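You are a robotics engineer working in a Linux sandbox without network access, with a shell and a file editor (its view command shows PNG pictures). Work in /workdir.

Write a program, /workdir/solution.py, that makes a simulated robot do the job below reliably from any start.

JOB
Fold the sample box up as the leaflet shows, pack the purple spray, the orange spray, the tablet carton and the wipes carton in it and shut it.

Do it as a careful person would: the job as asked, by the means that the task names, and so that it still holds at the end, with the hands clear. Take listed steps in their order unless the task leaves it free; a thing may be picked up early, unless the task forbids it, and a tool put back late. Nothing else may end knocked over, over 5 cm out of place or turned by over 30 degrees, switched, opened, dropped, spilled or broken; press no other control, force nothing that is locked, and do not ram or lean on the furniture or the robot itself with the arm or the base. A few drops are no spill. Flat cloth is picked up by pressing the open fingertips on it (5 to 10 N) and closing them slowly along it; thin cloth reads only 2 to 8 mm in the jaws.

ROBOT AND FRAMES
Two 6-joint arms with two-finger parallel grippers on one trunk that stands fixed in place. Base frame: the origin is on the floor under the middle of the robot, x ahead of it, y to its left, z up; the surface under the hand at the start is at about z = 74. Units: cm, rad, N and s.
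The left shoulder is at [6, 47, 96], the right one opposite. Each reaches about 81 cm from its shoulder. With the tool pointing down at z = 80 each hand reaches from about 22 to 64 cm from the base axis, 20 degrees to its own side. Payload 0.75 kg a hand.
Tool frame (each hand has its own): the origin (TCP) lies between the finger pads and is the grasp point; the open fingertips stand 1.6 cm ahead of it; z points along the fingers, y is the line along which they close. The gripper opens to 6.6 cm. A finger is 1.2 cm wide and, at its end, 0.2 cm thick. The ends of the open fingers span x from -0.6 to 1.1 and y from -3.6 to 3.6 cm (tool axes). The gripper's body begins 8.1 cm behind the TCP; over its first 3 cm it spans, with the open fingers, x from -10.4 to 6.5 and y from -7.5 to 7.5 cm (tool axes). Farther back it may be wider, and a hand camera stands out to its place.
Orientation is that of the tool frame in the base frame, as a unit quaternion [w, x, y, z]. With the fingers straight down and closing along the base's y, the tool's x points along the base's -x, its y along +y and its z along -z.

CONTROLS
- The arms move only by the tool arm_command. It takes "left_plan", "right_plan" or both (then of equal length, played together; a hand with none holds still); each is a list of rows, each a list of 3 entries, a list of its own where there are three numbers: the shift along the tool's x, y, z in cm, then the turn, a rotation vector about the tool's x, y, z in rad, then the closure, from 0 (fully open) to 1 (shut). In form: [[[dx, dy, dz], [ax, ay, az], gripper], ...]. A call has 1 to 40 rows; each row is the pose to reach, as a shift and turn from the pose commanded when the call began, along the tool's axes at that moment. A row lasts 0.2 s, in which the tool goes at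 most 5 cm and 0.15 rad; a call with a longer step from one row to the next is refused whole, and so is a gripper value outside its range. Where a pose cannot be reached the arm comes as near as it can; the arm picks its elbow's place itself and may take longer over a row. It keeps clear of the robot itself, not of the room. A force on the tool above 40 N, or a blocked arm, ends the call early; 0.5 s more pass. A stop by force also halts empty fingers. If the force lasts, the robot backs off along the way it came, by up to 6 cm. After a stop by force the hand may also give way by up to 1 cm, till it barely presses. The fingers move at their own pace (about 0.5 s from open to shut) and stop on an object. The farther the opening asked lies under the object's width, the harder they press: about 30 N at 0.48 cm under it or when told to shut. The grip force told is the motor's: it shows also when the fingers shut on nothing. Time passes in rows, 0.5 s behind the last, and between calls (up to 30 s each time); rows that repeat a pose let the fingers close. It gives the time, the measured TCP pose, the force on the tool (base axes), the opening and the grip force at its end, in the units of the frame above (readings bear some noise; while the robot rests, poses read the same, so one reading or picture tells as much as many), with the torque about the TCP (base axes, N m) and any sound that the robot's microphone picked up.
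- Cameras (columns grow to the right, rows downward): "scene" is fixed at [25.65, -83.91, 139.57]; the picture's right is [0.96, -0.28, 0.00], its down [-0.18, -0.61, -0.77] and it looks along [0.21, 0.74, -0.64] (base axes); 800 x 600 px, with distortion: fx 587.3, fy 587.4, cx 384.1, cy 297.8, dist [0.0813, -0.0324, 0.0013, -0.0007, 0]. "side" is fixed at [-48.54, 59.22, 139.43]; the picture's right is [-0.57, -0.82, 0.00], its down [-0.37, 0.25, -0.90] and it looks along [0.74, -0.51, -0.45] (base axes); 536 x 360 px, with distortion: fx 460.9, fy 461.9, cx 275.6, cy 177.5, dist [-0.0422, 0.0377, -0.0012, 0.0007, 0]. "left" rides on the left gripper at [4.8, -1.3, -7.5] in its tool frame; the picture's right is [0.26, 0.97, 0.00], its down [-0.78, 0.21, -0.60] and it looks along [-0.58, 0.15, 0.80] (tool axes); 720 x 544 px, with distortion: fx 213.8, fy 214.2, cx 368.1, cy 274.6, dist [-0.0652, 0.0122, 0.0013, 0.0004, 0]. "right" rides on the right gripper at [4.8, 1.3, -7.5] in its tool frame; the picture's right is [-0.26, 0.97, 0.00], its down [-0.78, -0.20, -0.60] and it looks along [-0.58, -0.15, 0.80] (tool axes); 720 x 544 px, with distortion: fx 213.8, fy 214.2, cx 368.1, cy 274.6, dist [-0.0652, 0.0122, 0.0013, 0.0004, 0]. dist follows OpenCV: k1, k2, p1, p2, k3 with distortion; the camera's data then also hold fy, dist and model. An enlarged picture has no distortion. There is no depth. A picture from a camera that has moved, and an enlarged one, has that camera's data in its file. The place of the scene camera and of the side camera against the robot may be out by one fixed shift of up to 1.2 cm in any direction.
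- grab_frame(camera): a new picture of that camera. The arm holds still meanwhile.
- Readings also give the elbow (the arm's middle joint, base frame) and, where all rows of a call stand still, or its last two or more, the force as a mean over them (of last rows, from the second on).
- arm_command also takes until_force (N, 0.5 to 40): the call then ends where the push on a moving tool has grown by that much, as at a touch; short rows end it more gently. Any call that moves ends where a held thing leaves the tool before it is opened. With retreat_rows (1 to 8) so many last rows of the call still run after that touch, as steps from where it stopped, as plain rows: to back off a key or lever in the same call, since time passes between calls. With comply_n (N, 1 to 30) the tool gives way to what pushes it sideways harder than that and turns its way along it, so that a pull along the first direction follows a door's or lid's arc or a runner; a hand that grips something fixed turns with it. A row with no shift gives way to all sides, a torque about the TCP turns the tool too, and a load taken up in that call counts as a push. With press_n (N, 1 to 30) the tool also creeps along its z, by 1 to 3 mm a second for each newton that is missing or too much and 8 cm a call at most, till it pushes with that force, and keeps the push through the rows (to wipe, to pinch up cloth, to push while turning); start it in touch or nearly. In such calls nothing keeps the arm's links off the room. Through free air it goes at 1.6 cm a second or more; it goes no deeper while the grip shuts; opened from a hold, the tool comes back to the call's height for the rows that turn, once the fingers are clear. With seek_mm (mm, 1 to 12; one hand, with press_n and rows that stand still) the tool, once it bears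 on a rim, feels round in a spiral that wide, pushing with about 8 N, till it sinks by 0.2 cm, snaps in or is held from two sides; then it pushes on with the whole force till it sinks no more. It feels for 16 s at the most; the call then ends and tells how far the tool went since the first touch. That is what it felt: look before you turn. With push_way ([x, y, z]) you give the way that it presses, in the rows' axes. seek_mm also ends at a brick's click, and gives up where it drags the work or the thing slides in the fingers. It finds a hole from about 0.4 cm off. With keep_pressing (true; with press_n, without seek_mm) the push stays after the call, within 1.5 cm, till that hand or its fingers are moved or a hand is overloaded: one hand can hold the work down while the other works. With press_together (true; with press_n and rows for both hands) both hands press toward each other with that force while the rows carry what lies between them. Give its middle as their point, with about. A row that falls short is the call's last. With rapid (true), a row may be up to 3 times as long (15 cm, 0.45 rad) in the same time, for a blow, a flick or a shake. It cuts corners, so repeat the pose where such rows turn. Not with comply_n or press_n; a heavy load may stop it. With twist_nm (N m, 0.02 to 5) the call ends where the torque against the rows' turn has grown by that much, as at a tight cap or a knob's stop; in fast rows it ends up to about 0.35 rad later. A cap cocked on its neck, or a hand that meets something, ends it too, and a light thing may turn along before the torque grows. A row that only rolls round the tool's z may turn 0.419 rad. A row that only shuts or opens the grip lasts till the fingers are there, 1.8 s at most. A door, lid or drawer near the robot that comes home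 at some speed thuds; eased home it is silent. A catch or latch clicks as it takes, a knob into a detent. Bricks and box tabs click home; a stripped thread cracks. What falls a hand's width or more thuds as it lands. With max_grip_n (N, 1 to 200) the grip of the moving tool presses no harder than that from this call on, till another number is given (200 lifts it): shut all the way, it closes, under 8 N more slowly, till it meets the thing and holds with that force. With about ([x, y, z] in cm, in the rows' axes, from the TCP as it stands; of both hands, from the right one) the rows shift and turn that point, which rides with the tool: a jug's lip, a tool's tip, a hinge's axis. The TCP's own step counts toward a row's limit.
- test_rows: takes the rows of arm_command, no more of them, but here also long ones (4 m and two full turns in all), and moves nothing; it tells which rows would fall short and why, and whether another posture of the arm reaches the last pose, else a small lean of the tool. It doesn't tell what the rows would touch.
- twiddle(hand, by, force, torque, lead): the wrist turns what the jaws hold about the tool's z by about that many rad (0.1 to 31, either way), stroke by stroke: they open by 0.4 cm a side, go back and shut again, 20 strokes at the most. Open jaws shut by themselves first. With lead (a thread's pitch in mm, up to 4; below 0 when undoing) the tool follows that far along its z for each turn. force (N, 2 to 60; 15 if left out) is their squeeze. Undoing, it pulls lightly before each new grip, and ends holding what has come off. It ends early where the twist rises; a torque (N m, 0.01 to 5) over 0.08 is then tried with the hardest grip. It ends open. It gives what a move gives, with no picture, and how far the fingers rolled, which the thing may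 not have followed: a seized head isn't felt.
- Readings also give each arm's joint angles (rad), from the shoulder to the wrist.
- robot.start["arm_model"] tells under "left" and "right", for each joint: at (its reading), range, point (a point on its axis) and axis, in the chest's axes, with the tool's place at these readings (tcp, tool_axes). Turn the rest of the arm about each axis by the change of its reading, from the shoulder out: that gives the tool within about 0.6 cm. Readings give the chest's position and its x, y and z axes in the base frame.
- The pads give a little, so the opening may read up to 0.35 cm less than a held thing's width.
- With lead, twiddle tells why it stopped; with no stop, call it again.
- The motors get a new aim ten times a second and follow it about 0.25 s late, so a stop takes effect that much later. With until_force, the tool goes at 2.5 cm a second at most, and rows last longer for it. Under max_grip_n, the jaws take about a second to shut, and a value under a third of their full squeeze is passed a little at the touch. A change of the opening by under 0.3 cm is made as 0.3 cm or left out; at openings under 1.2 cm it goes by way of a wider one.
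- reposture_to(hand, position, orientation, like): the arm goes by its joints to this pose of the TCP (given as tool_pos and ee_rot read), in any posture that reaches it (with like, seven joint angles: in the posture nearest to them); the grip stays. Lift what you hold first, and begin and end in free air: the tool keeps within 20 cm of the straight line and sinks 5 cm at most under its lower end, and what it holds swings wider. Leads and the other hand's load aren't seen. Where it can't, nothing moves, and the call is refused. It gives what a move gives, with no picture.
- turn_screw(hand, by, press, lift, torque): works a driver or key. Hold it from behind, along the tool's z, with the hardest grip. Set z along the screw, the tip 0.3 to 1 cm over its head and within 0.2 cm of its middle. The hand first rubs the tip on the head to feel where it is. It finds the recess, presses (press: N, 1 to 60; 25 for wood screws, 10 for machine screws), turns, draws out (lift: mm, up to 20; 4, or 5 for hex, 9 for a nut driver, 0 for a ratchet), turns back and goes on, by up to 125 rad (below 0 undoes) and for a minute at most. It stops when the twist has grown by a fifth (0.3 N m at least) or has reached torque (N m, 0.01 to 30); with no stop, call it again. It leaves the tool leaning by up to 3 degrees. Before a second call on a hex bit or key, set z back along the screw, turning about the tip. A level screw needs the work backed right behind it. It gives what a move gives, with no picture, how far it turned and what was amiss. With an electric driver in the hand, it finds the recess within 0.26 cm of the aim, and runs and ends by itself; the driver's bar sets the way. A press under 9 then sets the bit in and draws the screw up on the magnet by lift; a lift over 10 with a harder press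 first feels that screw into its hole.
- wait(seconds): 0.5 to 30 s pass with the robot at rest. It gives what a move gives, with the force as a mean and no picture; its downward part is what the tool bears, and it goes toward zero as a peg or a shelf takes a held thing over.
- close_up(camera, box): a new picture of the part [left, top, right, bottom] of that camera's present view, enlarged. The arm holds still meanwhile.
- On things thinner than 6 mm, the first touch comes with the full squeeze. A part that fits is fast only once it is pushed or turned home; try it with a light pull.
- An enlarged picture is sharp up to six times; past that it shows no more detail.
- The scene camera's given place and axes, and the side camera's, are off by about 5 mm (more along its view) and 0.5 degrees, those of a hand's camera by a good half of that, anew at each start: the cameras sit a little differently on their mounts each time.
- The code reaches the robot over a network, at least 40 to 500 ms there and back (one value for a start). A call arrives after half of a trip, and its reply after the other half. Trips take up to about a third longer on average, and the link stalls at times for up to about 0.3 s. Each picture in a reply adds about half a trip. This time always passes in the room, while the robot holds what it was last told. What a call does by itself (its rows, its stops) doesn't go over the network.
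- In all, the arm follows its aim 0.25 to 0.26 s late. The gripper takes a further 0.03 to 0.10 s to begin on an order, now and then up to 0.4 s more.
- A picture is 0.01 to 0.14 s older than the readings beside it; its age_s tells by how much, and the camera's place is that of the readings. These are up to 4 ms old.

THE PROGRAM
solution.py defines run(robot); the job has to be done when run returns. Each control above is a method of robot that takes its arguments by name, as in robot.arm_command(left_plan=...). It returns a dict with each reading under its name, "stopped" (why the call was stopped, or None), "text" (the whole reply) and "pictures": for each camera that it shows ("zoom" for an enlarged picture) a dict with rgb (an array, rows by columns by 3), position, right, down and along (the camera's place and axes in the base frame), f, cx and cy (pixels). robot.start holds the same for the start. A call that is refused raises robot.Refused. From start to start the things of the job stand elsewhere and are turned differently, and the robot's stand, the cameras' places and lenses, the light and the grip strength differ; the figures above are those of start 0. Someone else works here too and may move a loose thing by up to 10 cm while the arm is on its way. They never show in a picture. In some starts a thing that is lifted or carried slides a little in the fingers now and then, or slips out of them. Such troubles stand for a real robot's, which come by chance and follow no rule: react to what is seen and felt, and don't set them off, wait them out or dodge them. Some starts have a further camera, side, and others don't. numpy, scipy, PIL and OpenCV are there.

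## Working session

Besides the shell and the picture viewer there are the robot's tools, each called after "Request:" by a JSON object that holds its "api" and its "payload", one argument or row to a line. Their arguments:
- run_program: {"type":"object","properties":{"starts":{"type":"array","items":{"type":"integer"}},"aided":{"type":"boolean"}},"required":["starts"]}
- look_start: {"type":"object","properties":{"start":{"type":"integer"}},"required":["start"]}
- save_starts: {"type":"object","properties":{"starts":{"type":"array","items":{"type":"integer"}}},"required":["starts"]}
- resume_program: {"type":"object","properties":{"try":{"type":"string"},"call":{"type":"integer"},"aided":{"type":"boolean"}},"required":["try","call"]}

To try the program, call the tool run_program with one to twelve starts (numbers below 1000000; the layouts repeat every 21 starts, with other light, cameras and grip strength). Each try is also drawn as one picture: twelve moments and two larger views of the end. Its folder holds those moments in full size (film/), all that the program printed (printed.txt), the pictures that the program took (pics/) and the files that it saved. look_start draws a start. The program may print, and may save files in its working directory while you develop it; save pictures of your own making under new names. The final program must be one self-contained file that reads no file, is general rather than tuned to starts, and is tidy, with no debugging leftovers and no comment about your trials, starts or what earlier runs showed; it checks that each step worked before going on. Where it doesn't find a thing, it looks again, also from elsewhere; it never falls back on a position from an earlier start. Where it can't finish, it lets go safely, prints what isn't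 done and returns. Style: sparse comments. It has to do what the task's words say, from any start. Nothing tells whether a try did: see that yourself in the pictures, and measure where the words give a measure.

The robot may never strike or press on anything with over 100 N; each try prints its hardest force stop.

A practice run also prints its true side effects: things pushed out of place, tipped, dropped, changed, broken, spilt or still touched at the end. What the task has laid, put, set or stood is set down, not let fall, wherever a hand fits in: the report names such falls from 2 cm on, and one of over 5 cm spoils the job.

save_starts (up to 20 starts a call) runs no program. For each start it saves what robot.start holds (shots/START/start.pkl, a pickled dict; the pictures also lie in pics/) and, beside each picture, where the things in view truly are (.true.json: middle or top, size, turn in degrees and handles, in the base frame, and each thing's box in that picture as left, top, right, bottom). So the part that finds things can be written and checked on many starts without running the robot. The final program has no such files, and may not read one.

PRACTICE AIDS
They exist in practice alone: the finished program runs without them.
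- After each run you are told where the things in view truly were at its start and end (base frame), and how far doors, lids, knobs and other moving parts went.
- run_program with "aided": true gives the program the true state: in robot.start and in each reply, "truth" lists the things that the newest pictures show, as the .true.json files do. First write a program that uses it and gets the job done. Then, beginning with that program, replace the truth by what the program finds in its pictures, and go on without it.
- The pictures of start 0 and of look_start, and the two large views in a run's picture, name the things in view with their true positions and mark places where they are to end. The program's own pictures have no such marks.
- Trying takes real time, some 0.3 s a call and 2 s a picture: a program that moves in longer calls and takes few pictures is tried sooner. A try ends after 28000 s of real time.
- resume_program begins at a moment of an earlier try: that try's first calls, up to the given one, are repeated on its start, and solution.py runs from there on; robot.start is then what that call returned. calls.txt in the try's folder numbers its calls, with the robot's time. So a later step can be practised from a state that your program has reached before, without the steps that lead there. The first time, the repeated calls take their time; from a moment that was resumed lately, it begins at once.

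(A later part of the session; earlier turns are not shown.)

Request:
{"api": "run_program", "payload": {
  "starts": [71,72,73,74,75,76,77,78,79,80],
  "aided": true
}}

```text
start 71: the program ran to its end; ended at 1748 s after 1390 calls; force stops 0; side effects: none; picture: runs/112_start71/film.png
truly, at the start (base frame, cm): sample box middle [44.4, -7.2, 74.1], turned 161.0 degrees; purple spray middle [40.3, 26.4, 76.1], turned -87.0 degrees; sample box inside top [44.3, -7.4, 74.3], turned 161.0 degrees; orange spray middle [40.6, 20.0, 76.1], turned -87.0 degrees; tablet carton middle [56.5, 18.7, 75.1], turned -26.0 degrees; wipes carton middle [66.6, 26.8, 75.0], turned -105.0 degrees; sample box right side middle [32.9, -3.4, 74.1], turned to 0.0 degrees (shut 90.0, open 0.0); sample box right back ear middle [29.6, -13.4, 74.1], turned to 0.0 degrees (shut 90.0, open 0.0); bottle rest middle [40.4, 23.1, 74.6], turned -87.0 degrees; sample box right front ear middle [36.4, 6.8, 74.1], turned to -0.0 degrees (shut 90.0, open 0.0); sample box back wall middle [41.0, -17.2, 74.1], turned to -0.0 degrees (shut 90.0, open 0.0); sample box right lid wing middle [27.2, -23.6, 74.1], turned to 0.0 degrees (shut 90.0, open 0.0); sample box front wall middle [47.7, 2.8, 74.1], turned to -0.0 degrees (shut 90.0, open 0.0); sample box wall top middle [48.6, 5.4, 74.1], turned to -0.0 degrees (shut 90.0, open 0.0); sample box lid middle [37.8, -26.8, 74.1], turned to 0.0 degrees (shut 90.0, open 0.0); sample box inner wall middle [49.5, 8.0, 74.1], turned to -0.0 degrees (shut 90.0, open 0.0)
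truly, at the end (base frame, cm): sample box middle [38.9, 2.3, 74.1], turned 180.0 degrees; purple spray middle [38.9, -4.0, 75.8], turned 92.0 degrees; orange spray middle [38.9, 0.1, 75.9], turned -90.0 degrees; tablet carton middle [35.3, 4.8, 75.4], turned 90.0 degrees; wipes carton middle [42.6, 4.2, 75.3], turned 180.0 degrees; bottle rest middle [40.4, 23.3, 74.6], turned -87.0 degrees; sample box wall top middle [38.9, 10.2, 79.0], turned to 89.6 degrees (shut 90.0, open 0.0); sample box front wall middle [38.9, 10.5, 76.6], turned to 89.4 degrees (shut 90.0, open 0.0); sample box inner wall middle [38.9, 9.9, 76.6], turned to 90.9 degrees (shut 90.0, open 0.0); sample box lid flap middle [38.9, 9.5, 76.7], turned to 85.4 degrees (shut 90.0, open 0.0); sample box right back ear middle [31.8, -5.4, 76.6], turned to 89.9 degrees (shut 90.0, open 0.0); sample box back wall middle [38.8, -5.9, 76.6], turned to 88.3 degrees (shut 90.0, open 0.0); sample box right side middle [29.2, 2.4, 76.6], turned to 89.4 degrees (shut 90.0, open 0.0); sample box right lid wing middle [29.6, 2.0, 76.9], turned to 87.8 degrees (shut 90.0, open 0.0); sample box lid middle [38.9, 1.7, 78.8], turned to 93.0 degrees (shut 90.0, open 0.0); folded teal t-shirt middle [52.7, -62.0, 76.9], turned -89.0 degrees
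truly, parts that move: sample box right side turns from 90 (shut) to 0 (open) degrees: 0 at the start, 0 to 160.9 on the way, 89.4 at the end; sample box right back ear turns from 90 (shut) to 0 (open) degrees: 0 at the start, -78.2 to 172 on the way, 89.9 at the end; sample box right front ear turns from 90 (shut) to 0 (open) degrees: -0 at the start, -78.3 to 164 on the way, 89.7 at the end; sample box back wall turns from 90 (shut) to 0 (open) degrees: -0 at the start, -0.3 to 90.5 on the way, 88.3 at the end; sample box right lid wing turns from 90 (shut) to 0 (open) degrees: 0 at the start, 0 to 160.6 on the way, 87.8 at the end; sample box front wall turns from 90 (shut) to 0 (open) degrees: -0 at the start, -1.9 to 90.6 on the way, 89.4 at the end; sample box wall top turns from 90 (shut) to 0 (open) degrees: -0 at the start, -0 to 97.7 on the way, 89.6 at the end; sample box lid turns from 90 (shut) to 0 (open) degrees: 0 at the start, -1.4 to 93 on the way, 93 at the end
the box is folded, packed and shut

start 72: the program ran to its end; ended at 1787 s after 1547 calls; force stops 2, the hardest at 40 N; side effects: none; picture: runs/112_start72/film.png
truly, at the start (base frame, cm): sample box middle [38.3, -9.0, 74.1], turned 176.0 degrees; purple spray middle [27.6, 26.2, 76.1], turned -92.0 degrees; sample box inside top [38.3, -9.1, 74.3], turned 176.0 degrees; orange spray middle [27.4, 19.8, 76.1], turned -92.0 degrees; tablet carton middle [50.4, 14.0, 75.1], turned 4.0 degrees; wipes carton middle [51.7, 25.1, 75.0], turned 37.0 degrees; bottle rest middle [27.4, 22.9, 74.6], turned -92.0 degrees; sample box inner wall middle [39.4, 7.0, 74.1], turned to 0.0 degrees (shut 90.0, open 0.0); sample box front wall middle [39.0, 1.6, 74.1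], turned to -0.0 degrees (shut 90.0, open 0.0); sample box right side middle [26.3, -8.1, 74.1], turned to 0.0 degrees (shut 90.0, open 0.0); sample box wall top middle [39.2, 4.3, 74.1], turned to -0.0 degrees (shut 90.0, open 0.0); sample box right front ear middle [27.0, 2.6, 74.1], turned to -0.0 degrees (shut 90.0, open 0.0); sample box back wall middle [37.6, -19.5, 74.1], turned to -0.0 degrees (shut 90.0, open 0.0); sample box left side middle [50.3, -9.8, 74.1], turned to 0.0 degrees (shut 90.0, open 0.0); sample box left front ear middle [51.0, 1.0, 74.1], turned to -0.0 degrees (shut 90.0, open 0.0); sample box right back ear middle [25.6, -18.6, 74.1], turned to 0.0 degrees (shut 90.0, open 0.0)
truly, at the end (base frame, cm): sample box middle [32.3, -0.2, 74.1], turned 167.0 degrees; bottle rest middle [27.7, 23.6, 74.6], turned -93.0 degrees; sample box right front ear middle [27.4, 8.9, 76.6], turned to 89.6 degrees (shut 90.0, open 0.0); sample box back wall middle [30.5, -8.2, 76.6], turned to 89.8 degrees (shut 90.0, open 0.0); sample box wall top middle [34.0, 7.4, 79.0], turned to 80.1 degrees (shut 90.0, open 0.0); sample box right back ear middle [23.7, -6.4, 76.6], turned to 89.6 degrees (shut 90.0, open 0.0); sample box front wall middle [34.1, 7.7, 76.6], turned to 89.5 degrees (shut 90.0, open 0.0); sample box inner wall middle [33.9, 7.1, 76.7], turned to 99.6 degrees (shut 90.0, open 0.0); sample box lid flap middle [33.8, 6.7, 76.7], turned to 88.1 degrees (shut 90.0, open 0.0); folded teal t-shirt middle [42.6, -62.0, 76.9], turned -89.0 degrees; folded teal t-shirt middle [42.2, -61.8, 74.9], turned -91.0 degrees; sample box left front ear middle [40.6, 5.9, 76.6], turned to 89.6 degrees (shut 90.0, open 0.0); sample box right side middle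 [22.8, 1.9, 76.6], turned to 89.3 degrees (shut 90.0, open 0.0); sample box right lid wing middle [23.3, 1.5, 76.9], turned to 91.5 degrees (shut 90.0, open 0.0); sample box lid middle [32.2, -0.7, 78.8], turned to 91.3 degrees (shut 90.0, open 0.0); sample box left lid wing middle [41.3, -2.5, 76.9], turned to 87.7 degrees (shut 90.0, open 0.0)
truly, parts that move: sample box inner wall turns from 90 (shut) to 0 (open) degrees: 0 at the start, 0 to 109 on the way, 99.6 at the end; sample box front wall turns from 90 (shut) to 0 (open) degrees: -0 at the start, -1.1 to 90.5 on the way, 89.5 at the end; sample box right side turns from 90 (shut) to 0 (open) degrees: 0 at the start, 0 to 161.6 on the way, 89.3 at the end; sample box wall top turns from 90 (shut) to 0 (open) degrees: -0 at the start, -0 to 98.1 on the way, 80.1 at the end; sample box right front ear turns from 90 (shut) to 0 (open) degrees: -0 at the start, -78.9 to 169.7 on the way, 89.6 at the end; sample box back wall turns from 90 (shut) to 0 (open) degrees: -0 at the start, -0.4 to 90.5 on the way, 89.8 at the end; sample box left side turns from 90 (shut) to 0 (open) degrees: 0 at the start, 0 to 148.9 on the way, 89.3 at the end; sample box left front ear turns from 90 (shut) to 0 (open) degrees: -0 at the start, -28.6 to 163.2 on the way, 89.6 at the end
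the box is folded, packed and shut

start 73: the program ran to its end; ended at 1782 s after 1539 calls; force stops 1, the hardest at 40 N; side effects: none; picture: runs/112_start73/film.png
truly, at the start (base frame, cm): sample box middle [43.9, -9.6, 74.1], turned -155.0 degrees; purple spray middle [37.1, 20.3, 76.1], turned -131.0 degrees; sample box inside top [43.9, -9.8, 74.3], turned -155.0 degrees; orange spray middle [32.9, 15.5, 76.1], turned -131.0 degrees; tablet carton middle [48.6, 20.0, 75.1], turned -77.0 degrees; wipes carton middle [62.6, 18.4, 75.0], turned -163.0 degrees; bottle rest middle [34.9, 18.0, 74.6], turned -131.0 degrees; sample box right side middle [33.0, -14.8, 74.1], turned to 0.0 degrees (shut 90.0, open 0.0); sample box right front ear middle [28.4, -5.1, 74.1], turned to -0.0 degrees (shut 90.0, open 0.0); sample box front wall middle [39.3, -0.1, 74.1], turned to -0.0 degrees (shut 90.0, open 0.0); sample box wall top middle [38.1, 2.4, 74.1], turned to -0.0 degrees (shut 90.0, open 0.0); sample box inner wall middle [37.0, 4.8, 74.1], turned to 0.0 degrees (shut 90.0, open 0.0); sample box right back ear middle [37.5, -24.3, 74.1], turned to 0.0 degrees (shut 90.0, open 0.0); sample box back wall middle [48.4, -19.2, 74.1], turned to -0.0 degrees (shut 90.0, open 0.0); sample box left front ear middle [50.1, 5.2, 74.1], turned to -0.0 degrees (shut 90.0, open 0.0); sample box left side middle [54.8, -4.5, 74.1], turned to 0.0 degrees (shut 90.0, open 0.0)
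truly, at the end (base frame, cm): sample box middle [33.2, -2.6, 74.1], turned 168.0 degrees; bottle rest middle [36.6, 18.7, 74.6], turned -120.0 degrees; sample box back wall middle [31.5, -10.7, 76.6], turned to 88.6 degrees (shut 90.0, open 0.0); sample box right back ear middle [24.8, -8.9, 76.6], turned to 89.5 degrees (shut 90.0, open 0.0); sample box right front ear middle [28.1, 6.4, 76.6], turned to 89.6 degrees (shut 90.0, open 0.0); sample box wall top middle [34.7, 5.1, 79.0], turned to 79.6 degrees (shut 90.0, open 0.0); sample box front wall middle [34.8, 5.4, 76.6], turned to 89.5 degrees (shut 90.0, open 0.0); sample box lid middle [33.0, -3.2, 78.8], turned to 92.5 degrees (shut 90.0, open 0.0); sample box inner wall middle [34.7, 4.7, 76.7], turned to 99.4 degrees (shut 90.0, open 0.0); sample box lid flap middle [34.6, 4.3, 76.7], turned to 87.5 degrees (shut 90.0, open 0.0); sample box right lid wing middle [24.1, -1.1, 77.0], turned to 91.2 degrees (shut 90.0, open 0.0); sample box left lid wing middle [42.2, -4.8, 77.0], turned to 88.0 degrees (shut 90.0, open 0.0); sample box right side middle [23.7, -0.7, 76.6], turned to 89.3 degrees (shut 90.0, open 0.0); sample box left side middle [42.6, -4.6, 76.6], turned to 89.3 degrees (shut 90.0, open 0.0); folded teal t-shirt middle [47.7, -67.0, 76.9], turned -89.0 degrees; folded teal t-shirt middle [47.2, -66.8, 74.9], turned -91.0 degrees
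truly, parts that move: sample box right side turns from 90 (shut) to 0 (open) degrees: 0 at the start, 0 to 160.6 on the way, 89.3 at the end; sample box right front ear turns from 90 (shut) to 0 (open) degrees: -0 at the start, -76.8 to 168.3 on the way, 89.6 at the end; sample box front wall turns from 90 (shut) to 0 (open) degrees: -0 at the start, -2.1 to 90.6 on the way, 89.5 at the end; sample box wall top turns from 90 (shut) to 0 (open) degrees: -0 at the start, -0 to 97.4 on the way, 79.6 at the end; sample box inner wall turns from 90 (shut) to 0 (open) degrees: 0 at the start, 0 to 112.4 on the way, 99.4 at the end; sample box right back ear turns from 90 (shut) to 0 (open) degrees: 0 at the start, -76.7 to 171.4 on the way, 89.5 at the end; sample box back wall turns from 90 (shut) to 0 (open) degrees: -0 at the start, -0.3 to 90.5 on the way, 88.6 at the end; sample box left front ear turns from 90 (shut) to 0 (open) degrees: -0 at the start, -78.8 to 168.5 on the way, 89.6 at the end
the box is folded, packed and shut

start 74: the program ran to its end; ended at 1958 s after 1699 calls; force stops 2, the hardest at 40 N; side effects: none; picture: runs/112_start74/film.png
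truly, at the start (base frame, cm): sample box middle [46.0, -11.4, 74.1], turned -154.0 degrees; purple spray middle [35.3, 20.0, 76.1], turned -87.0 degrees; sample box inside top [46.1, -11.5, 74.3], turned -154.0 degrees; orange spray middle [35.6, 13.6, 76.1], turned -87.0 degrees; tablet carton middle [48.8, 21.5, 75.1], turned 118.0 degrees; wipes carton middle [57.4, 19.8, 75.0], turned 63.0 degrees; bottle rest middle [35.4, 16.8, 74.6], turned -87.0 degrees; sample box right front ear middle [30.5, -6.9, 74.1], turned to -0.0 degrees (shut 90.0, open 0.0); sample box right side middle [35.1, -16.6, 74.1], turned to 0.0 degrees (shut 90.0, open 0.0); sample box front wall middle [41.4, -1.8, 74.1], turned to -0.0 degrees (shut 90.0, open 0.0); sample box wall top middle [40.2, 0.6, 74.1], turned to -0.0 degrees (shut 90.0, open 0.0); sample box inner wall middle [39.1, 3.1, 74.1], turned to 0.0 degrees (shut 90.0, open 0.0); sample box right back ear middle [39.6, -26.1, 74.1], turned to 0.0 degrees (shut 90.0, open 0.0); sample box back wall middle [50.5, -20.9, 74.1], turned to -0.0 degrees (shut 90.0, open 0.0); sample box left front ear middle [52.2, 3.5, 74.1], turned to -0.0 degrees (shut 90.0, open 0.0); sample box left side middle [56.9, -6.2, 74.1], turned to 0.0 degrees (shut 90.0, open 0.0)
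truly, at the end (base frame, cm): sample box middle [32.7, -2.3, 74.1], turned 168.0 degrees; purple spray middle [31.4, -7.8, 75.9], turned 78.0 degrees; orange spray middle [30.3, -4.3, 75.8], turned -101.0 degrees; tablet carton middle [29.4, 0.5, 75.4], turned 79.0 degrees; bottle rest middle [35.4, 17.3, 74.6], turned -87.0 degrees; sample box back wall middle [30.9, -10.3, 76.6], turned to 89.9 degrees (shut 90.0, open 0.0); sample box left back ear middle [37.8, -11.5, 76.6], turned to 89.6 degrees (shut 90.0, open 0.0); sample box right back ear middle [24.2, -8.5, 76.6], turned to 89.6 degrees (shut 90.0, open 0.0); sample box wall top middle [34.3, 5.3, 79.0], turned to 81.6 degrees (shut 90.0, open 0.0); sample box front wall middle [34.4, 5.7, 76.6], turned to 89.5 degrees (shut 90.0, open 0.0); sample box lid middle [32.6, -2.8, 78.8], turned to 91.2 degrees (shut 90.0, open 0.0); sample box inner wall middle [34.3, 5.0, 76.7], turned to 98.8 degrees (shut 90.0, open 0.0); sample box lid flap middle [34.2, 4.7, 76.7], turned to 87.5 degrees (shut 90.0, open 0.0); sample box right lid wing middle [23.6, -0.6, 77.0], turned to 89.1 degrees (shut 90.0, open 0.0); sample box left side middle [42.1, -4.4, 76.6], turned to 89.3 degrees (shut 90.0, open 0.0); sample box right side middle [23.2, -0.3, 76.6], turned to 89.3 degrees (shut 90.0, open 0.0)
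truly, parts that move: sample box right front ear turns from 90 (shut) to 0 (open) degrees: -0 at the start, -78.9 to 170.9 on the way, 89.6 at the end; sample box right side turns from 90 (shut) to 0 (open) degrees: 0 at the start, 0 to 161.3 on the way, 89.3 at the end; sample box front wall turns from 90 (shut) to 0 (open) degrees: -0 at the start, -0.5 to 90.7 on the way, 89.5 at the end; sample box wall top turns from 90 (shut) to 0 (open) degrees: -0 at the start, -0 to 97.5 on the way, 81.6 at the end; sample box inner wall turns from 90 (shut) to 0 (open) degrees: 0 at the start, 0 to 110.8 on the way, 98.8 at the end; sample box right back ear turns from 90 (shut) to 0 (open) degrees: 0 at the start, -78.9 to 165.3 on the way, 89.6 at the end; sample box back wall turns from 90 (shut) to 0 (open) degrees: -0 at the start, -0.4 to 90.5 on the way, 89.9 at the end; sample box left front ear turns from 90 (shut) to 0 (open) degrees: -0 at the start, -78.9 to 172 on the way, 89.6 at the end
the box is folded, packed and shut

start 75: the program ran to its end; ended at 1838 s after 1423 calls; force stops 0; side effects: none; picture: runs/112_start75/film.png
truly, at the start (base frame, cm): sample box middle [43.3, -13.0, 74.1], turned -166.0 degrees; purple spray middle [35.7, 20.6, 76.1], turned -85.0 degrees; sample box inside top [43.3, -13.2, 74.3], turned -166.0 degrees; orange spray middle [36.3, 14.2, 76.1], turned -85.0 degrees; tablet carton middle [55.4, 9.2, 75.1], turned 5.0 degrees; wipes carton middle [59.6, 18.4, 75.0], turned -99.0 degrees; sample box front wall middle [40.8, -2.8, 74.1], turned to -0.0 degrees (shut 90.0, open 0.0); sample box right side middle [31.6, -15.9, 74.1], turned to 0.0 degrees (shut 90.0, open 0.0); sample box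 wall top middle [40.2, -0.1, 74.1], turned to -0.0 degrees (shut 90.0, open 0.0); sample box right front ear middle [29.1, -5.5, 74.1], turned to -0.0 degrees (shut 90.0, open 0.0); sample box inner wall middle [39.5, 2.5, 74.1], turned to 0.0 degrees (shut 90.0, open 0.0); sample box back wall middle [45.8, -23.3, 74.1], turned to -0.0 degrees (shut 90.0, open 0.0); sample box left side middle [55.0, -10.2, 74.1], turned to 0.0 degrees (shut 90.0, open 0.0); sample box left front ear middle [52.5, 0.2, 74.1], turned to -0.0 degrees (shut 90.0, open 0.0); sample box right back ear middle [34.1, -26.1, 74.1], turned to 0.0 degrees (shut 90.0, open 0.0); sample box left back ear middle [57.5, -20.4, 74.1], turned to 0.0 degrees (shut 90.0, open 0.0)
truly, at the end (base frame, cm): sample box middle [30.3, -0.7, 74.1], turned 178.0 degrees; bottle rest middle [36.0, 17.4, 74.6], turned -85.0 degrees; sample box back wall middle [30.0, -8.9, 76.6], turned to 88.5 degrees (shut 90.0, open 0.0); sample box right back ear middle [23.1, -8.3, 76.6], turned to 89.6 degrees (shut 90.0, open 0.0); sample box wall top middle [30.5, 7.1, 79.0], turned to 84.6 degrees (shut 90.0, open 0.0); sample box right front ear middle [23.8, 7.3, 76.6], turned to 89.6 degrees (shut 90.0, open 0.0); sample box front wall middle [30.6, 7.5, 76.6], turned to 89.4 degrees (shut 90.0, open 0.0); sample box left back ear middle [37.0, -8.8, 76.6], turned to 89.5 degrees (shut 90.0, open 0.0); sample box inner wall middle [30.5, 6.7, 76.7], turned to 94.5 degrees (shut 90.0, open 0.0); sample box lid flap middle [30.5, 6.3, 76.7], turned to 87.2 degrees (shut 90.0, open 0.0); sample box left front ear middle [37.3, 6.9, 76.6], turned to 89.6 degrees (shut 90.0, open 0.0); sample box lid middle [30.3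, -1.3, 78.8], turned to 92.7 degrees (shut 90.0, open 0.0); sample box right lid wing middle [21.2, -0.8, 76.9], turned to 93.3 degrees (shut 90.0, open 0.0); sample box right side middle [20.6, -0.4, 76.6], turned to 89.3 degrees (shut 90.0, open 0.0); sample box left lid wing middle [39.5, -1.4, 76.9], turned to 88.3 degrees (shut 90.0, open 0.0); sample box left side middle [40.0, -1.0, 76.6], turned to 89.3 degrees (shut 90.0, open 0.0)
truly, parts that move: sample box front wall turns from 90 (shut) to 0 (open) degrees: -0 at the start, -2.4 to 90.6 on the way, 89.4 at the end; sample box right side turns from 90 (shut) to 0 (open) degrees: 0 at the start, 0 to 160.9 on the way, 89.3 at the end; sample box wall top turns from 90 (shut) to 0 (open) degrees: -0 at the start, -0 to 97.8 on the way, 84.6 at the end; sample box right front ear turns from 90 (shut) to 0 (open) degrees: -0 at the start, -78.1 to 172 on the way, 89.6 at the end; sample box inner wall turns from 90 (shut) to 0 (open) degrees: 0 at the start, 0 to 109.6 on the way, 94.5 at the end; sample box back wall turns from 90 (shut) to 0 (open) degrees: -0 at the start, -0.3 to 90.5 on the way, 88.5 at the end; sample box left side turns from 90 (shut) to 0 (open) degrees: 0 at the start, 0 to 161.7 on the way, 89.3 at the end; sample box left front ear turns from 90 (shut) to 0 (open) degrees: -0 at the start, -78.9 to 165.7 on the way, 89.6 at the end
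the box is folded, packed and shut

start 76: the program ran to its end; ended at 1710 s after 1497 calls; force stops 0; side effects: none; picture: runs/112_start76/film.png
truly, at the start (base frame, cm): sample box middle [43.4, -9.1, 74.1], turned 153.0 degrees; purple spray middle [37.7, 17.5, 76.1], turned 176.0 degrees; sample box inside top [43.4, -9.2, 74.3], turned 153.0 degrees; orange spray middle [31.3, 18.0, 76.1], turned 176.0 degrees; tablet carton middle [47.1, 15.8, 75.1], turned -169.0 degrees; wipes carton middle [61.3, 20.8, 75.0], turned -108.0 degrees; sample box right side middle [32.6, -3.7, 74.1], turned to 0.0 degrees (shut 90.0, open 0.0); sample box right back ear middle [28.0, -13.1, 74.1], turned to 0.0 degrees (shut 90.0, open 0.0); sample box right front ear middle [37.5, 5.9, 74.1], turned to -0.0 degrees (shut 90.0, open 0.0); sample box back wall middle [38.7, -18.6, 74.1], turned to -0.0 degrees (shut 90.0, open 0.0); sample box front wall middle [48.2, 0.4, 74.1], turned to -0.0 degrees (shut 90.0, open 0.0); sample box wall top middle [49.4, 2.8, 74.1], turned to -0.0 degrees (shut 90.0, open 0.0); sample box right lid wing middle [24.2, -22.9, 74.1], turned to 0.0 degrees (shut 90.0, open 0.0); sample box inner wall middle [50.6, 5.2, 74.1], turned to 0.0 degrees (shut 90.0, open 0.0); sample box left side middle [54.2, -14.5, 74.1], turned to 0.0 degrees (shut 90.0, open 0.0); sample box lid middle [34.2, -27.5, 74.1], turned to 0.0 degrees (shut 90.0, open 0.0)
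truly, at the end (base frame, cm): sample box middle [31.6, 0.0, 74.1], turned 169.0 degrees; purple spray middle [31.8, -6.4, 75.8], turned -102.0 degrees; orange spray middle [32.8, -2.7, 75.9], turned 81.0 degrees; tablet carton middle [28.5, 2.7, 75.4], turned 79.0 degrees; bottle rest middle [33.7, 18.0, 74.6], turned 175.0 degrees; sample box wall top middle [33.1, 7.7, 79.0], turned to 82.5 degrees (shut 90.0, open 0.0); sample box back wall middle [30.1, -8.0, 76.6], turned to 89.3 degrees (shut 90.0, open 0.0); sample box front wall middle [33.2, 8.1, 76.6], turned to 89.5 degrees (shut 90.0, open 0.0); sample box inner wall middle [33.0, 7.4, 76.7], turned to 98.0 degrees (shut 90.0, open 0.0); sample box lid flap middle [33.0, 7.0, 76.7], turned to 86.9 degrees (shut 90.0, open 0.0); sample box right back ear middle [23.3, -6.4, 76.6], turned to 89.5 degrees (shut 90.0, open 0.0); sample box right side middle [22.1, 1.8, 76.6], turned to 89.3 degrees (shut 90.0, open 0.0); sample box right lid wing middle [22.5, 1.5, 77.0], turned to 88.1 degrees (shut 90.0, open 0.0); sample box lid middle [31.5, -0.5, 78.8], turned to 91.7 degrees (shut 90.0, open 0.0); sample box left lid wing middle [40.6, -2.0, 77.0], turned to 90.2 degrees (shut 90.0, open 0.0); folded teal t-shirt middle [47.7, -67.0, 76.9], turned -89.0 degrees
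truly, parts that move: sample box right side turns from 90 (shut) to 0 (open) degrees: 0 at the start, 0 to 161.3 on the way, 89.3 at the end; sample box right back ear turns from 90 (shut) to 0 (open) degrees: 0 at the start, -78.9 to 172 on the way, 89.5 at the end; sample box right front ear turns from 90 (shut) to 0 (open) degrees: -0 at the start, -78.9 to 165.8 on the way, 89.6 at the end; sample box back wall turns from 90 (shut) to 0 (open) degrees: -0 at the start, -0.6 to 90.5 on the way, 89.3 at the end; sample box front wall turns from 90 (shut) to 0 (open) degrees: -0 at the start, -2 to 90.6 on the way, 89.5 at the end; sample box wall top turns from 90 (shut) to 0 (open) degrees: -0 at the start, -0 to 97.7 on the way, 82.5 at the end; sample box right lid wing turns from 90 (shut) to 0 (open) degrees: 0 at the start, 0 to 163.7 on the way, 88.1 at the end; sample box inner wall turns from 90 (shut) to 0 (open) degrees: 0 at the start, 0 to 111 on the way, 98 at the end
the box is folded, packed and shut

start 77: the program ran to its end; ended at 1698 s after 1587 calls; force stops 3, the hardest at 40 N; side effects: none; picture: runs/112_start77/film.png
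truly, at the start (base frame, cm): sample box middle [41.8, -18.6, 74.1], turned 169.0 degrees; purple spray middle [37.3, 20.3, 76.1], turned -114.0 degrees; sample box inside top [41.7, -18.7, 74.3], turned 169.0 degrees; orange spray middle [34.7, 14.4, 76.1], turned -114.0 degrees; tablet carton middle [51.3, 12.2, 75.1], turned 44.0 degrees; wipes carton middle [63.4, 20.3, 75.0], turned -109.0 degrees; sample box right front ear middle [31.9, -5.8, 74.1], turned to -0.0 degrees (shut 90.0, open 0.0); sample box right side middle [29.9, -16.4, 74.1], turned to 0.0 degrees (shut 90.0, open 0.0); sample box front wall middle [43.7, -8.2, 74.1], turned to -0.0 degrees (shut 90.0, open 0.0); sample box wall top middle [44.2, -5.5, 74.1], turned to -0.0 degrees (shut 90.0, open 0.0); bottle rest middle [35.9, 17.4, 74.6], turned -114.0 degrees; sample box inner wall middle [44.7, -2.8, 74.1], turned to 0.0 degrees (shut 90.0, open 0.0); sample box right back ear middle [28.0, -26.7, 74.1], turned to 0.0 degrees (shut 90.0, open 0.0); sample box back wall middle [39.8, -29.0, 74.1], turned to -0.0 degrees (shut 90.0, open 0.0); sample box left front ear middle [55.6, -10.2, 74.1], turned to -0.0 degrees (shut 90.0, open 0.0); sample box left side middle [53.6, -20.8, 74.1], turned to 0.0 degrees (shut 90.0, open 0.0)
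truly, at the end (base frame, cm): sample box middle [32.2, -2.2, 74.1], turned 168.0 degrees; bottle rest middle [36.2, 17.5, 74.6], turned -114.0 degrees; sample box back wall middle [30.5, -10.2, 76.6], turned to 89.8 degrees (shut 90.0, open 0.0); sample box left back ear middle [37.4, -11.3, 76.6], turned to 89.6 degrees (shut 90.0, open 0.0); sample box right front ear middle [27.2, 6.8, 76.6], turned to 89.6 degrees (shut 90.0, open 0.0); sample box wall top middle [33.8, 5.5, 79.0], turned to 81.2 degrees (shut 90.0, open 0.0); sample box front wall middle [33.8, 5.8, 76.6], turned to 89.6 degrees (shut 90.0, open 0.0); sample box inner wall middle [33.7, 5.1, 76.7], turned to 99.2 degrees (shut 90.0, open 0.0); sample box lid middle [32.1, -2.7, 78.8], turned to 91.3 degrees (shut 90.0, open 0.0); sample box lid flap middle [33.6, 4.8, 76.7], turned to 87.4 degrees (shut 90.0, open 0.0); sample box left lid wing middle [41.2, -4.3, 76.9], turned to 87.7 degrees (shut 90.0, open 0.0); sample box right lid wing middle [23.0, -0.6, 76.9], turned to 87.7 degrees (shut 90.0, open 0.0); sample box left side middle [41.6, -4.2, 76.6], turned to 89.3 degrees (shut 90.0, open 0.0); sample box left front ear middle [40.4, 4.1, 76.6], turned to 89.6 degrees (shut 90.0, open 0.0); sample box right side middle [22.7, -0.2, 76.6], turned to 89.3 degrees (shut 90.0, open 0.0); folded teal t-shirt middle [47.6, -67.0, 76.9], turned -89.0 degrees
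truly, parts that move: sample box right front ear turns from 90 (shut) to 0 (open) degrees: -0 at the start, -75.4 to 163.5 on the way, 89.6 at the end; sample box right side turns from 90 (shut) to 0 (open) degrees: 0 at the start, 0 to 160 on the way, 89.3 at the end; sample box front wall turns from 90 (shut) to 0 (open) degrees: -0 at the start, -2.8 to 90.6 on the way, 89.6 at the end; sample box wall top turns from 90 (shut) to 0 (open) degrees: -0 at the start, -0 to 97.7 on the way, 81.2 at the end; sample box inner wall turns from 90 (shut) to 0 (open) degrees: 0 at the start, 0 to 110.7 on the way, 99.2 at the end; sample box right back ear turns from 90 (shut) to 0 (open) degrees: 0 at the start, -75.4 to 172 on the way, 89.6 at the end; sample box back wall turns from 90 (shut) to 0 (open) degrees: -0 at the start, -0.9 to 90.5 on the way, 89.8 at the end; sample box left front ear turns from 90 (shut) to 0 (open) degrees: -0 at the start, -78.9 to 172 on the way, 89.6 at the end
the box is folded, packed and shut

start 78: the program ran to its end; ended at 1742 s after 1571 calls; force stops 2, the hardest at 40 N; side effects: none; picture: runs/112_start78/film.png
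truly, at the start (base frame, cm): sample box middle [35.9, -3.9, 74.1], turned 152.0 degrees; purple spray middle [28.4, 19.5, 76.1], turned 67.0 degrees; sample box inside top [35.8, -4.1, 74.3], turned 152.0 degrees; orange spray middle [30.9, 25.3, 76.1], turned 67.0 degrees; tablet carton middle [44.0, 26.9, 75.1], turned -106.0 degrees; wipes carton middle [55.6, 18.9, 75.0], turned 148.0 degrees; bottle rest middle [29.7, 22.3, 74.6], turned 67.0 degrees; sample box right front ear middle [30.2, 11.2, 74.1], turned to -0.0 degrees (shut 90.0, open 0.0); sample box right side middle [25.2, 1.7, 74.1], turned to 0.0 degrees (shut 90.0, open 0.0); sample box right back ear middle [20.3, -7.6, 74.1], turned to 0.0 degrees (shut 90.0, open 0.0); sample box back wall middle [30.9, -13.3, 74.1], turned to -0.0 degrees (shut 90.0, open 0.0); sample box inner wall middle [43.4, 10.2, 74.1], turned to -0.0 degrees (shut 90.0, open 0.0); sample box front wall middle [40.8, 5.4, 74.1], turned to -0.0 degrees (shut 90.0, open 0.0); sample box wall top middle [42.1, 7.9, 74.1], turned to -0.0 degrees (shut 90.0, open 0.0); sample box left side middle [46.5, -9.6, 74.1], turned to 0.0 degrees (shut 90.0, open 0.0); sample box right lid wing middle [16.3, -17.3, 74.1], turned to 0.0 degrees (shut 90.0, open 0.0)
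truly, at the end (base frame, cm): sample box middle [33.3, 1.6, 74.1], turned -156.0 degrees; purple spray middle [35.6, -3.7, 75.9], turned -70.0 degrees; sample box inside top [33.4, 1.5, 74.3], turned -156.0 degrees; orange spray middle [36.0, 0.0, 75.9], turned 115.0 degrees; tablet carton middle [29.2, 2.2, 75.4], turned 115.0 degrees; wipes carton middle [36.0, 5.1, 75.3], turned 114.0 degrees; bottle rest middle [29.4, 24.1, 74.6], turned 59.0 degrees; sample box wall top middle [30.1, 8.8, 79.0], turned to 83.3 degrees (shut 90.0, open 0.0); sample box left front ear middle [36.3, 11.5, 76.6], turned to 89.6 degrees (shut 90.0, open 0.0); sample box front wall middle [30.0, 9.1, 76.6], turned to 89.4 degrees (shut 90.0, open 0.0); sample box right back ear middle [30.2, -8.4, 76.6], turned to 89.5 degrees (shut 90.0, open 0.0); sample box inner wall middle [30.3, 8.4, 76.7], turned to 95.8 degrees (shut 90.0, open 0.0); sample box lid flap middle [30.4, 8.0, 76.6], turned to 86.6 degrees (shut 90.0, open 0.0); sample box right front ear middle [24.0, 6.0, 76.6], turned to 89.6 degrees (shut 90.0, open 0.0); folded teal t-shirt middle [42.6, -62.0, 76.9], turned -89.0 degrees; folded teal t-shirt middle [42.2, -61.8, 74.9], turned -91.0 degrees
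truly, parts that move: sample box right front ear turns from 90 (shut) to 0 (open) degrees: -0 at the start, -78 to 171.9 on the way, 89.6 at the end; sample box right side turns from 90 (shut) to 0 (open) degrees: 0 at the start, 0 to 161 on the way, 89.7 at the end; sample box right back ear turns from 90 (shut) to 0 (open) degrees: 0 at the start, -78 to 168 on the way, 89.5 at the end; sample box back wall turns from 90 (shut) to 0 (open) degrees: -0 at the start, -0.8 to 90.5 on the way, 88 at the end; sample box inner wall turns from 90 (shut) to 0 (open) degrees: -0 at the start, -0 to 110 on the way, 95.8 at the end; sample box front wall turns from 90 (shut) to 0 (open) degrees: -0 at the start, -1.3 to 90.6 on the way, 89.4 at the end; sample box wall top turns from 90 (shut) to 0 (open) degrees: -0 at the start, -0 to 97.1 on the way, 83.3 at the end; sample box left side turns from 90 (shut) to 0 (open) degrees: 0 at the start, 0 to 159 on the way, 89.4 at the end
the box is folded, packed and shut

start 79: the program ran to its end; ended at 1593 s after 1500 calls; force stops 1, the hardest at 40 N; side effects: none; picture: runs/112_start79/film.png
truly, at the start (base frame, cm): sample box middle [41.3, -4.1, 74.2], turned 176.0 degrees; purple spray middle [40.2, 25.5, 76.1], turned -78.0 degrees; sample box inside top [41.3, -4.3, 74.3], turned 176.0 degrees; orange spray middle [41.5, 19.3, 76.1], turned -78.0 degrees; tablet carton middle [54.9, 23.1, 75.1], turned -90.0 degrees; wipes carton middle [62.2, 25.2, 75.0], turned 104.0 degrees; bottle rest middle [40.8, 22.4, 74.6], turned -79.0 degrees; sample box inner wall middle [42.3, 11.8, 74.1], turned to 0.0 degrees (shut 90.0, open 0.0); sample box right side middle [29.2, -3.4, 74.2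], turned to -0.0 degrees (shut 90.0, open 0.0); sample box wall top middle [42.1, 9.2, 74.1], turned to 0.0 degrees (shut 90.0, open 0.0); sample box right back ear middle [28.6, -13.9, 74.2], turned to 0.0 degrees (shut 90.0, open 0.0); sample box right front ear middle [29.9, 7.3, 74.1], turned to -0.0 degrees (shut 90.0, open 0.0); sample box front wall middle [41.9, 6.4, 74.1], turned to -0.0 degrees (shut 90.0, open 0.0); sample box back wall middle [40.6, -14.7, 74.1], turned to -0.0 degrees (shut 90.0, open 0.0); sample box left front ear middle [54.0, 5.8, 74.2], turned to 0.0 degrees (shut 90.0, open 0.0); sample box right lid wing middle [29.0, -24.3, 74.1], turned to 0.0 degrees (shut 90.0, open 0.0)
truly, at the end (base frame, cm): sample box middle [37.0, 3.0, 74.1], turned 180.0 degrees; tablet carton middle [33.3, 5.2, 75.4], turned -90.0 degrees; bottle rest middle [41.2, 22.6, 74.6], turned -79.0 degrees; sample box right front ear middle [30.3, 10.9, 76.6], turned to 89.6 degrees (shut 90.0, open 0.0); sample box wall top middle [37.0, 10.9, 79.0], turned to 81.6 degrees (shut 90.0, open 0.0); sample box front wall middle [37.0, 11.2, 76.6], turned to 89.5 degrees (shut 90.0, open 0.0); sample box inner wall middle [37.0, 10.5, 76.7], turned to 97.4 degrees (shut 90.0, open 0.0); sample box lid flap middle [37.0, 10.0, 76.7], turned to 86.5 degrees (shut 90.0, open 0.0); sample box right back ear middle [29.9, -4.8, 76.6], turned to 89.4 degrees (shut 90.0, open 0.0); sample box right side middle [27.3, 3.1, 76.6], turned to 89.4 degrees (shut 90.0, open 0.0); sample box right lid wing middle [27.7, 2.7, 77.0], turned to 89.2 degrees (shut 90.0, open 0.0); sample box back wall middle [36.9, -5.3, 76.6], turned to 87.8 degrees (shut 90.0, open 0.0);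 sample box lid middle [36.9, 2.3, 78.8], turned to 93.3 degrees (shut 90.0, open 0.0); folded teal t-shirt middle [52.6, -62.0, 76.9], turned -89.0 degrees; folded teal t-shirt middle [52.2, -61.8, 74.9], turned -91.0 degrees; sample box left lid wing middle [46.2, 2.5, 77.0], turned to 88.9 degrees (shut 90.0, open 0.0)
truly, parts that move: sample box inner wall turns from 90 (shut) to 0 (open) degrees: 0 at the start, 0 to 109.9 on the way, 97.4 at the end; sample box right side turns from 90 (shut) to 0 (open) degrees: -0 at the start, -0.1 to 161.5 on the way, 89.4 at the end; sample box wall top turns from 90 (shut) to 0 (open) degrees: 0 at the start, 0 to 97.5 on the way, 81.6 at the end; sample box right back ear turns from 90 (shut) to 0 (open) degrees: 0 at the start, -78.9 to 169.6 on the way, 89.4 at the end; sample box right front ear turns from 90 (shut) to 0 (open) degrees: -0 at the start, -78.9 to 167.6 on the way, 89.6 at the end; sample box front wall turns from 90 (shut) to 0 (open) degrees: -0 at the start, -2.5 to 90.6 on the way, 89.5 at the end; sample box back wall turns from 90 (shut) to 0 (open) degrees: -0 at the start, -0.2 to 90.5 on the way, 87.8 at the end; sample box left front ear turns from 90 (shut) to 0 (open) degrees: 0 at the start, -76.2 to 171.9 on the way, 89.6 at the end
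the box is folded, packed and shut

start 80: the program ran to its end; ended at 1626 s after 1561 calls; force stops 3, the hardest at 40 N; side effects: none; picture: runs/112_start80/film.png
truly, at the start (base frame, cm): sample box middle [39.9, -8.4, 74.1], turned 154.0 degrees; purple spray middle [42.1, 19.0, 76.1], turned -166.0 degrees; sample box inside top [39.8, -8.6, 74.3], turned 154.0 degrees; orange spray middle [35.9, 17.4, 76.1], turned -166.0 degrees; tablet carton middle [52.0, 14.8, 75.1], turned 7.0 degrees; wipes carton middle [63.8, 11.3, 75.0], turned 54.0 degrees; bottle rest middle [39.0, 18.3, 74.6], turned -166.0 degrees; sample box back wall middle [35.3, -18.0, 74.1], turned to -0.0 degrees (shut 90.0, open 0.0); sample box left side middle [50.8, -13.7, 74.1], turned to 0.0 degrees (shut 90.0, open 0.0); sample box left back ear middle [46.2, -23.1, 74.1], turned to 0.0 degrees (shut 90.0, open 0.0); sample box right front ear middle [33.7, 6.5, 74.1], turned to -0.0 degrees (shut 90.0, open 0.0); sample box front wall middle [44.5, 1.1, 74.1], turned to -0.0 degrees (shut 90.0, open 0.0); sample box right side middle [29.0, -3.2, 74.1], turned to 0.0 degrees (shut 90.0, open 0.0); sample box right back ear middle [24.5, -12.7, 74.1], turned to 0.0 degrees (shut 90.0, open 0.0); sample box inner wall middle [46.9, 6.0, 74.1], turned to -0.0 degrees (shut 90.0, open 0.0); sample box wall top middle [45.7, 3.6, 74.1], turned to -0.0 degrees (shut 90.0, open 0.0)
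truly, at the end (base frame, cm): sample box middle [33.2, -2.1, 74.1], turned 168.0 degrees; purple spray middle [31.6, -7.2, 75.9], turned 78.0 degrees; orange spray middle [30.8, -3.7, 75.9], turned -102.0 degrees; tablet carton middle [29.9, 1.2, 75.4], turned 78.0 degrees; wipes carton middle [37.1, -0.5, 75.3], turned -103.0 degrees; bottle rest middle [37.7, 20.1, 74.6], turned -175.0 degrees; sample box back wall middle [31.4, -10.1, 76.6], turned to 89.6 degrees (shut 90.0, open 0.0); sample box left back ear middle [38.3, -11.3, 76.6], turned to 89.6 degrees (shut 90.0, open 0.0); sample box right back ear middle [24.7, -8.3, 76.6], turned to 89.6 degrees (shut 90.0, open 0.0); sample box wall top middle [34.9, 5.6, 79.0], turned to 85.6 degrees (shut 90.0, open 0.0); sample box front wall middle [34.9, 5.9, 76.6], turned to 89.4 degrees (shut 90.0, open 0.0); sample box inner wall middle [34.8, 5.2, 76.6], turned to 93.5 degrees (shut 90.0, open 0.0); sample box lid flap middle [34.7, 4.8, 76.6], turned to 88.4 degrees (shut 90.0, open 0.0); sample box lid middle [33.1, -2.6, 78.8], turned to 91.7 degrees (shut 90.0, open 0.0); sample box left lid wing middle [42.1, -4.4, 76.9], turned to 89.9 degrees (shut 90.0, open 0.0); sample box right lid wing middle [24.1, -0.4, 76.9], turned to 87.8 degrees (shut 90.0, open 0.0)
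truly, parts that move: sample box back wall turns from 90 (shut) to 0 (open) degrees: -0 at the start, -0.2 to 90.5 on the way, 89.6 at the end; sample box left side turns from 90 (shut) to 0 (open) degrees: 0 at the start, 0 to 149.4 on the way, 89.3 at the end; sample box left back ear turns from 90 (shut) to 0 (open) degrees: 0 at the start, -31.1 to 171.2 on the way, 89.6 at the end; sample box right front ear turns from 90 (shut) to 0 (open) degrees: -0 at the start, -78.4 to 172 on the way, 89.9 at the end; sample box front wall turns from 90 (shut) to 0 (open) degrees: -0 at the start, -0.1 to 90.7 on the way, 89.4 at the end; sample box right side turns from 90 (shut) to 0 (open) degrees: 0 at the start, 0 to 161 on the way, 89.3 at the end; sample box right back ear turns from 90 (shut) to 0 (open) degrees: 0 at the start, -78.3 to 172 on the way, 89.6 at the end; sample box inner wall turns from 90 (shut) to 0 (open) degrees: -0 at the start, -0 to 108.4 on the way, 93.5 at the end
the box is folded, packed and shut
```

```bash
cd /workdir; cp solution.py tmp/sol_112.py; grep -E '!!|BAD|LOST|CRASH' runs/112_*/log.txt | grep -v 'the box is folded' | cut -c1-190; grep -E 'pressed' runs/112_*/log.txt | cut -c1-170
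```

```text
runs/112_start72/log.txt: 393  456 !! stopped in row 16 (right hand): the force on the tool passed its limit at 40 N, of 21
runs/112_start72/log.txt: 469  536 !! stopped in row 16 (right hand): the force on the tool passed its limit at 40 N, of 22
runs/112_start73/log.txt: 549  630 !! stopped in row 24 (right hand): the force on the tool passed its limit at 40 N, of 25
runs/112_start74/log.txt: 550  611 !! stopped in row 23 (right hand): the force on the tool passed its limit at 40 N, of 24
runs/112_start74/log.txt: 578  648 !! stopped in row 23 (right hand): the force on the tool passed its limit at 40 N, of 23
runs/112_start77/log.txt: 344  373 !! stopped in row 18 (right hand): the force on the tool passed its limit at 40 N, of 21
runs/112_start77/log.txt: 392  415 !! stopped in row 14 (right hand): the force on the tool passed its limit at 40 N, of 22
runs/112_start77/log.txt: 465  483 !! stopped in row 12 (right hand): the force on the tool passed its limit at 40 N, of 14
runs/112_start77/log.txt:1438 1555 !! the tablet carton is not between the fingers
runs/112_start78/log.txt: 261  294 !! stopped in row 20 (right hand): the force on the tool passed its limit at 40 N, of 25
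runs/112_start78/log.txt: 264  296 !! stopped in row 1 (right hand): the force on the tool passed its limit at 40 N, of 28
runs/112_start79/log.txt: 322  354 !! stopped in row 22 (right hand): the force on the tool passed its limit at 40 N, of 22
runs/112_start80/log.txt: 251  258 !! stopped in row 20 (right hand): the force on the tool passed its limit at 40 N, of 25
runs/112_start80/log.txt: 388  393 !! stopped in row 16 (right hand): the force on the tool passed its limit at 40 N, of 21
runs/112_start80/log.txt: 531  530 !! stopped in row 20 (right hand): the force on the tool passed its limit at 40 N, of 25
runs/112_start71/log.txt:1377 1722   pressed 0.06 | (38.9,2.3,0) back=88 lid=93 flap=86 wing+=94 wing-=88
runs/112_start72/log.txt:1534 1762   pressed 0.05 | (32.3,-0.2,-13) back=90 lid=91 flap=88 wing+=88 wing-=92
runs/112_start73/log.txt:1526 1758   pressed -0.00 | (33.2,-2.6,-12) back=89 lid=92 flap=88 wing+=88 wing-=91
runs/112_start74/log.txt:1686 1933   pressed 0.06 | (32.7,-2.3,-12) back=90 lid=91 flap=88 wing+=90 wing-=89
runs/112_start75/log.txt:1410 1812   pressed -0.00 | (30.3,-0.7,-2) back=89 lid=92 flap=88 wing+=88 wing-=93
runs/112_start76/log.txt:1483 1684   pressed 0.11 | (31.6,0.0,-11) back=90 lid=92 flap=87 wing+=90 wing-=88
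runs/112_start77/log.txt:1574 1675   pressed -0.02 | (32.1,-2.2,-12) back=90 lid=91 flap=88 wing+=87 wing-=88
runs/112_start78/log.txt:1558 1716   pressed 0.05 | (33.3,1.6,24) back=88 lid=93 flap=87 wing+=87 wing-=90
runs/112_start79/log.txt:1487 1569   pressed 0.04 | (37.0,3.0,0) back=88 lid=93 flap=87 wing+=89 wing-=89
runs/112_start80/log.txt:1548 1602   pressed -0.06 | (33.2,-2.1,-12) back=90 lid=91 flap=89 wing+=90 wing-=88
```

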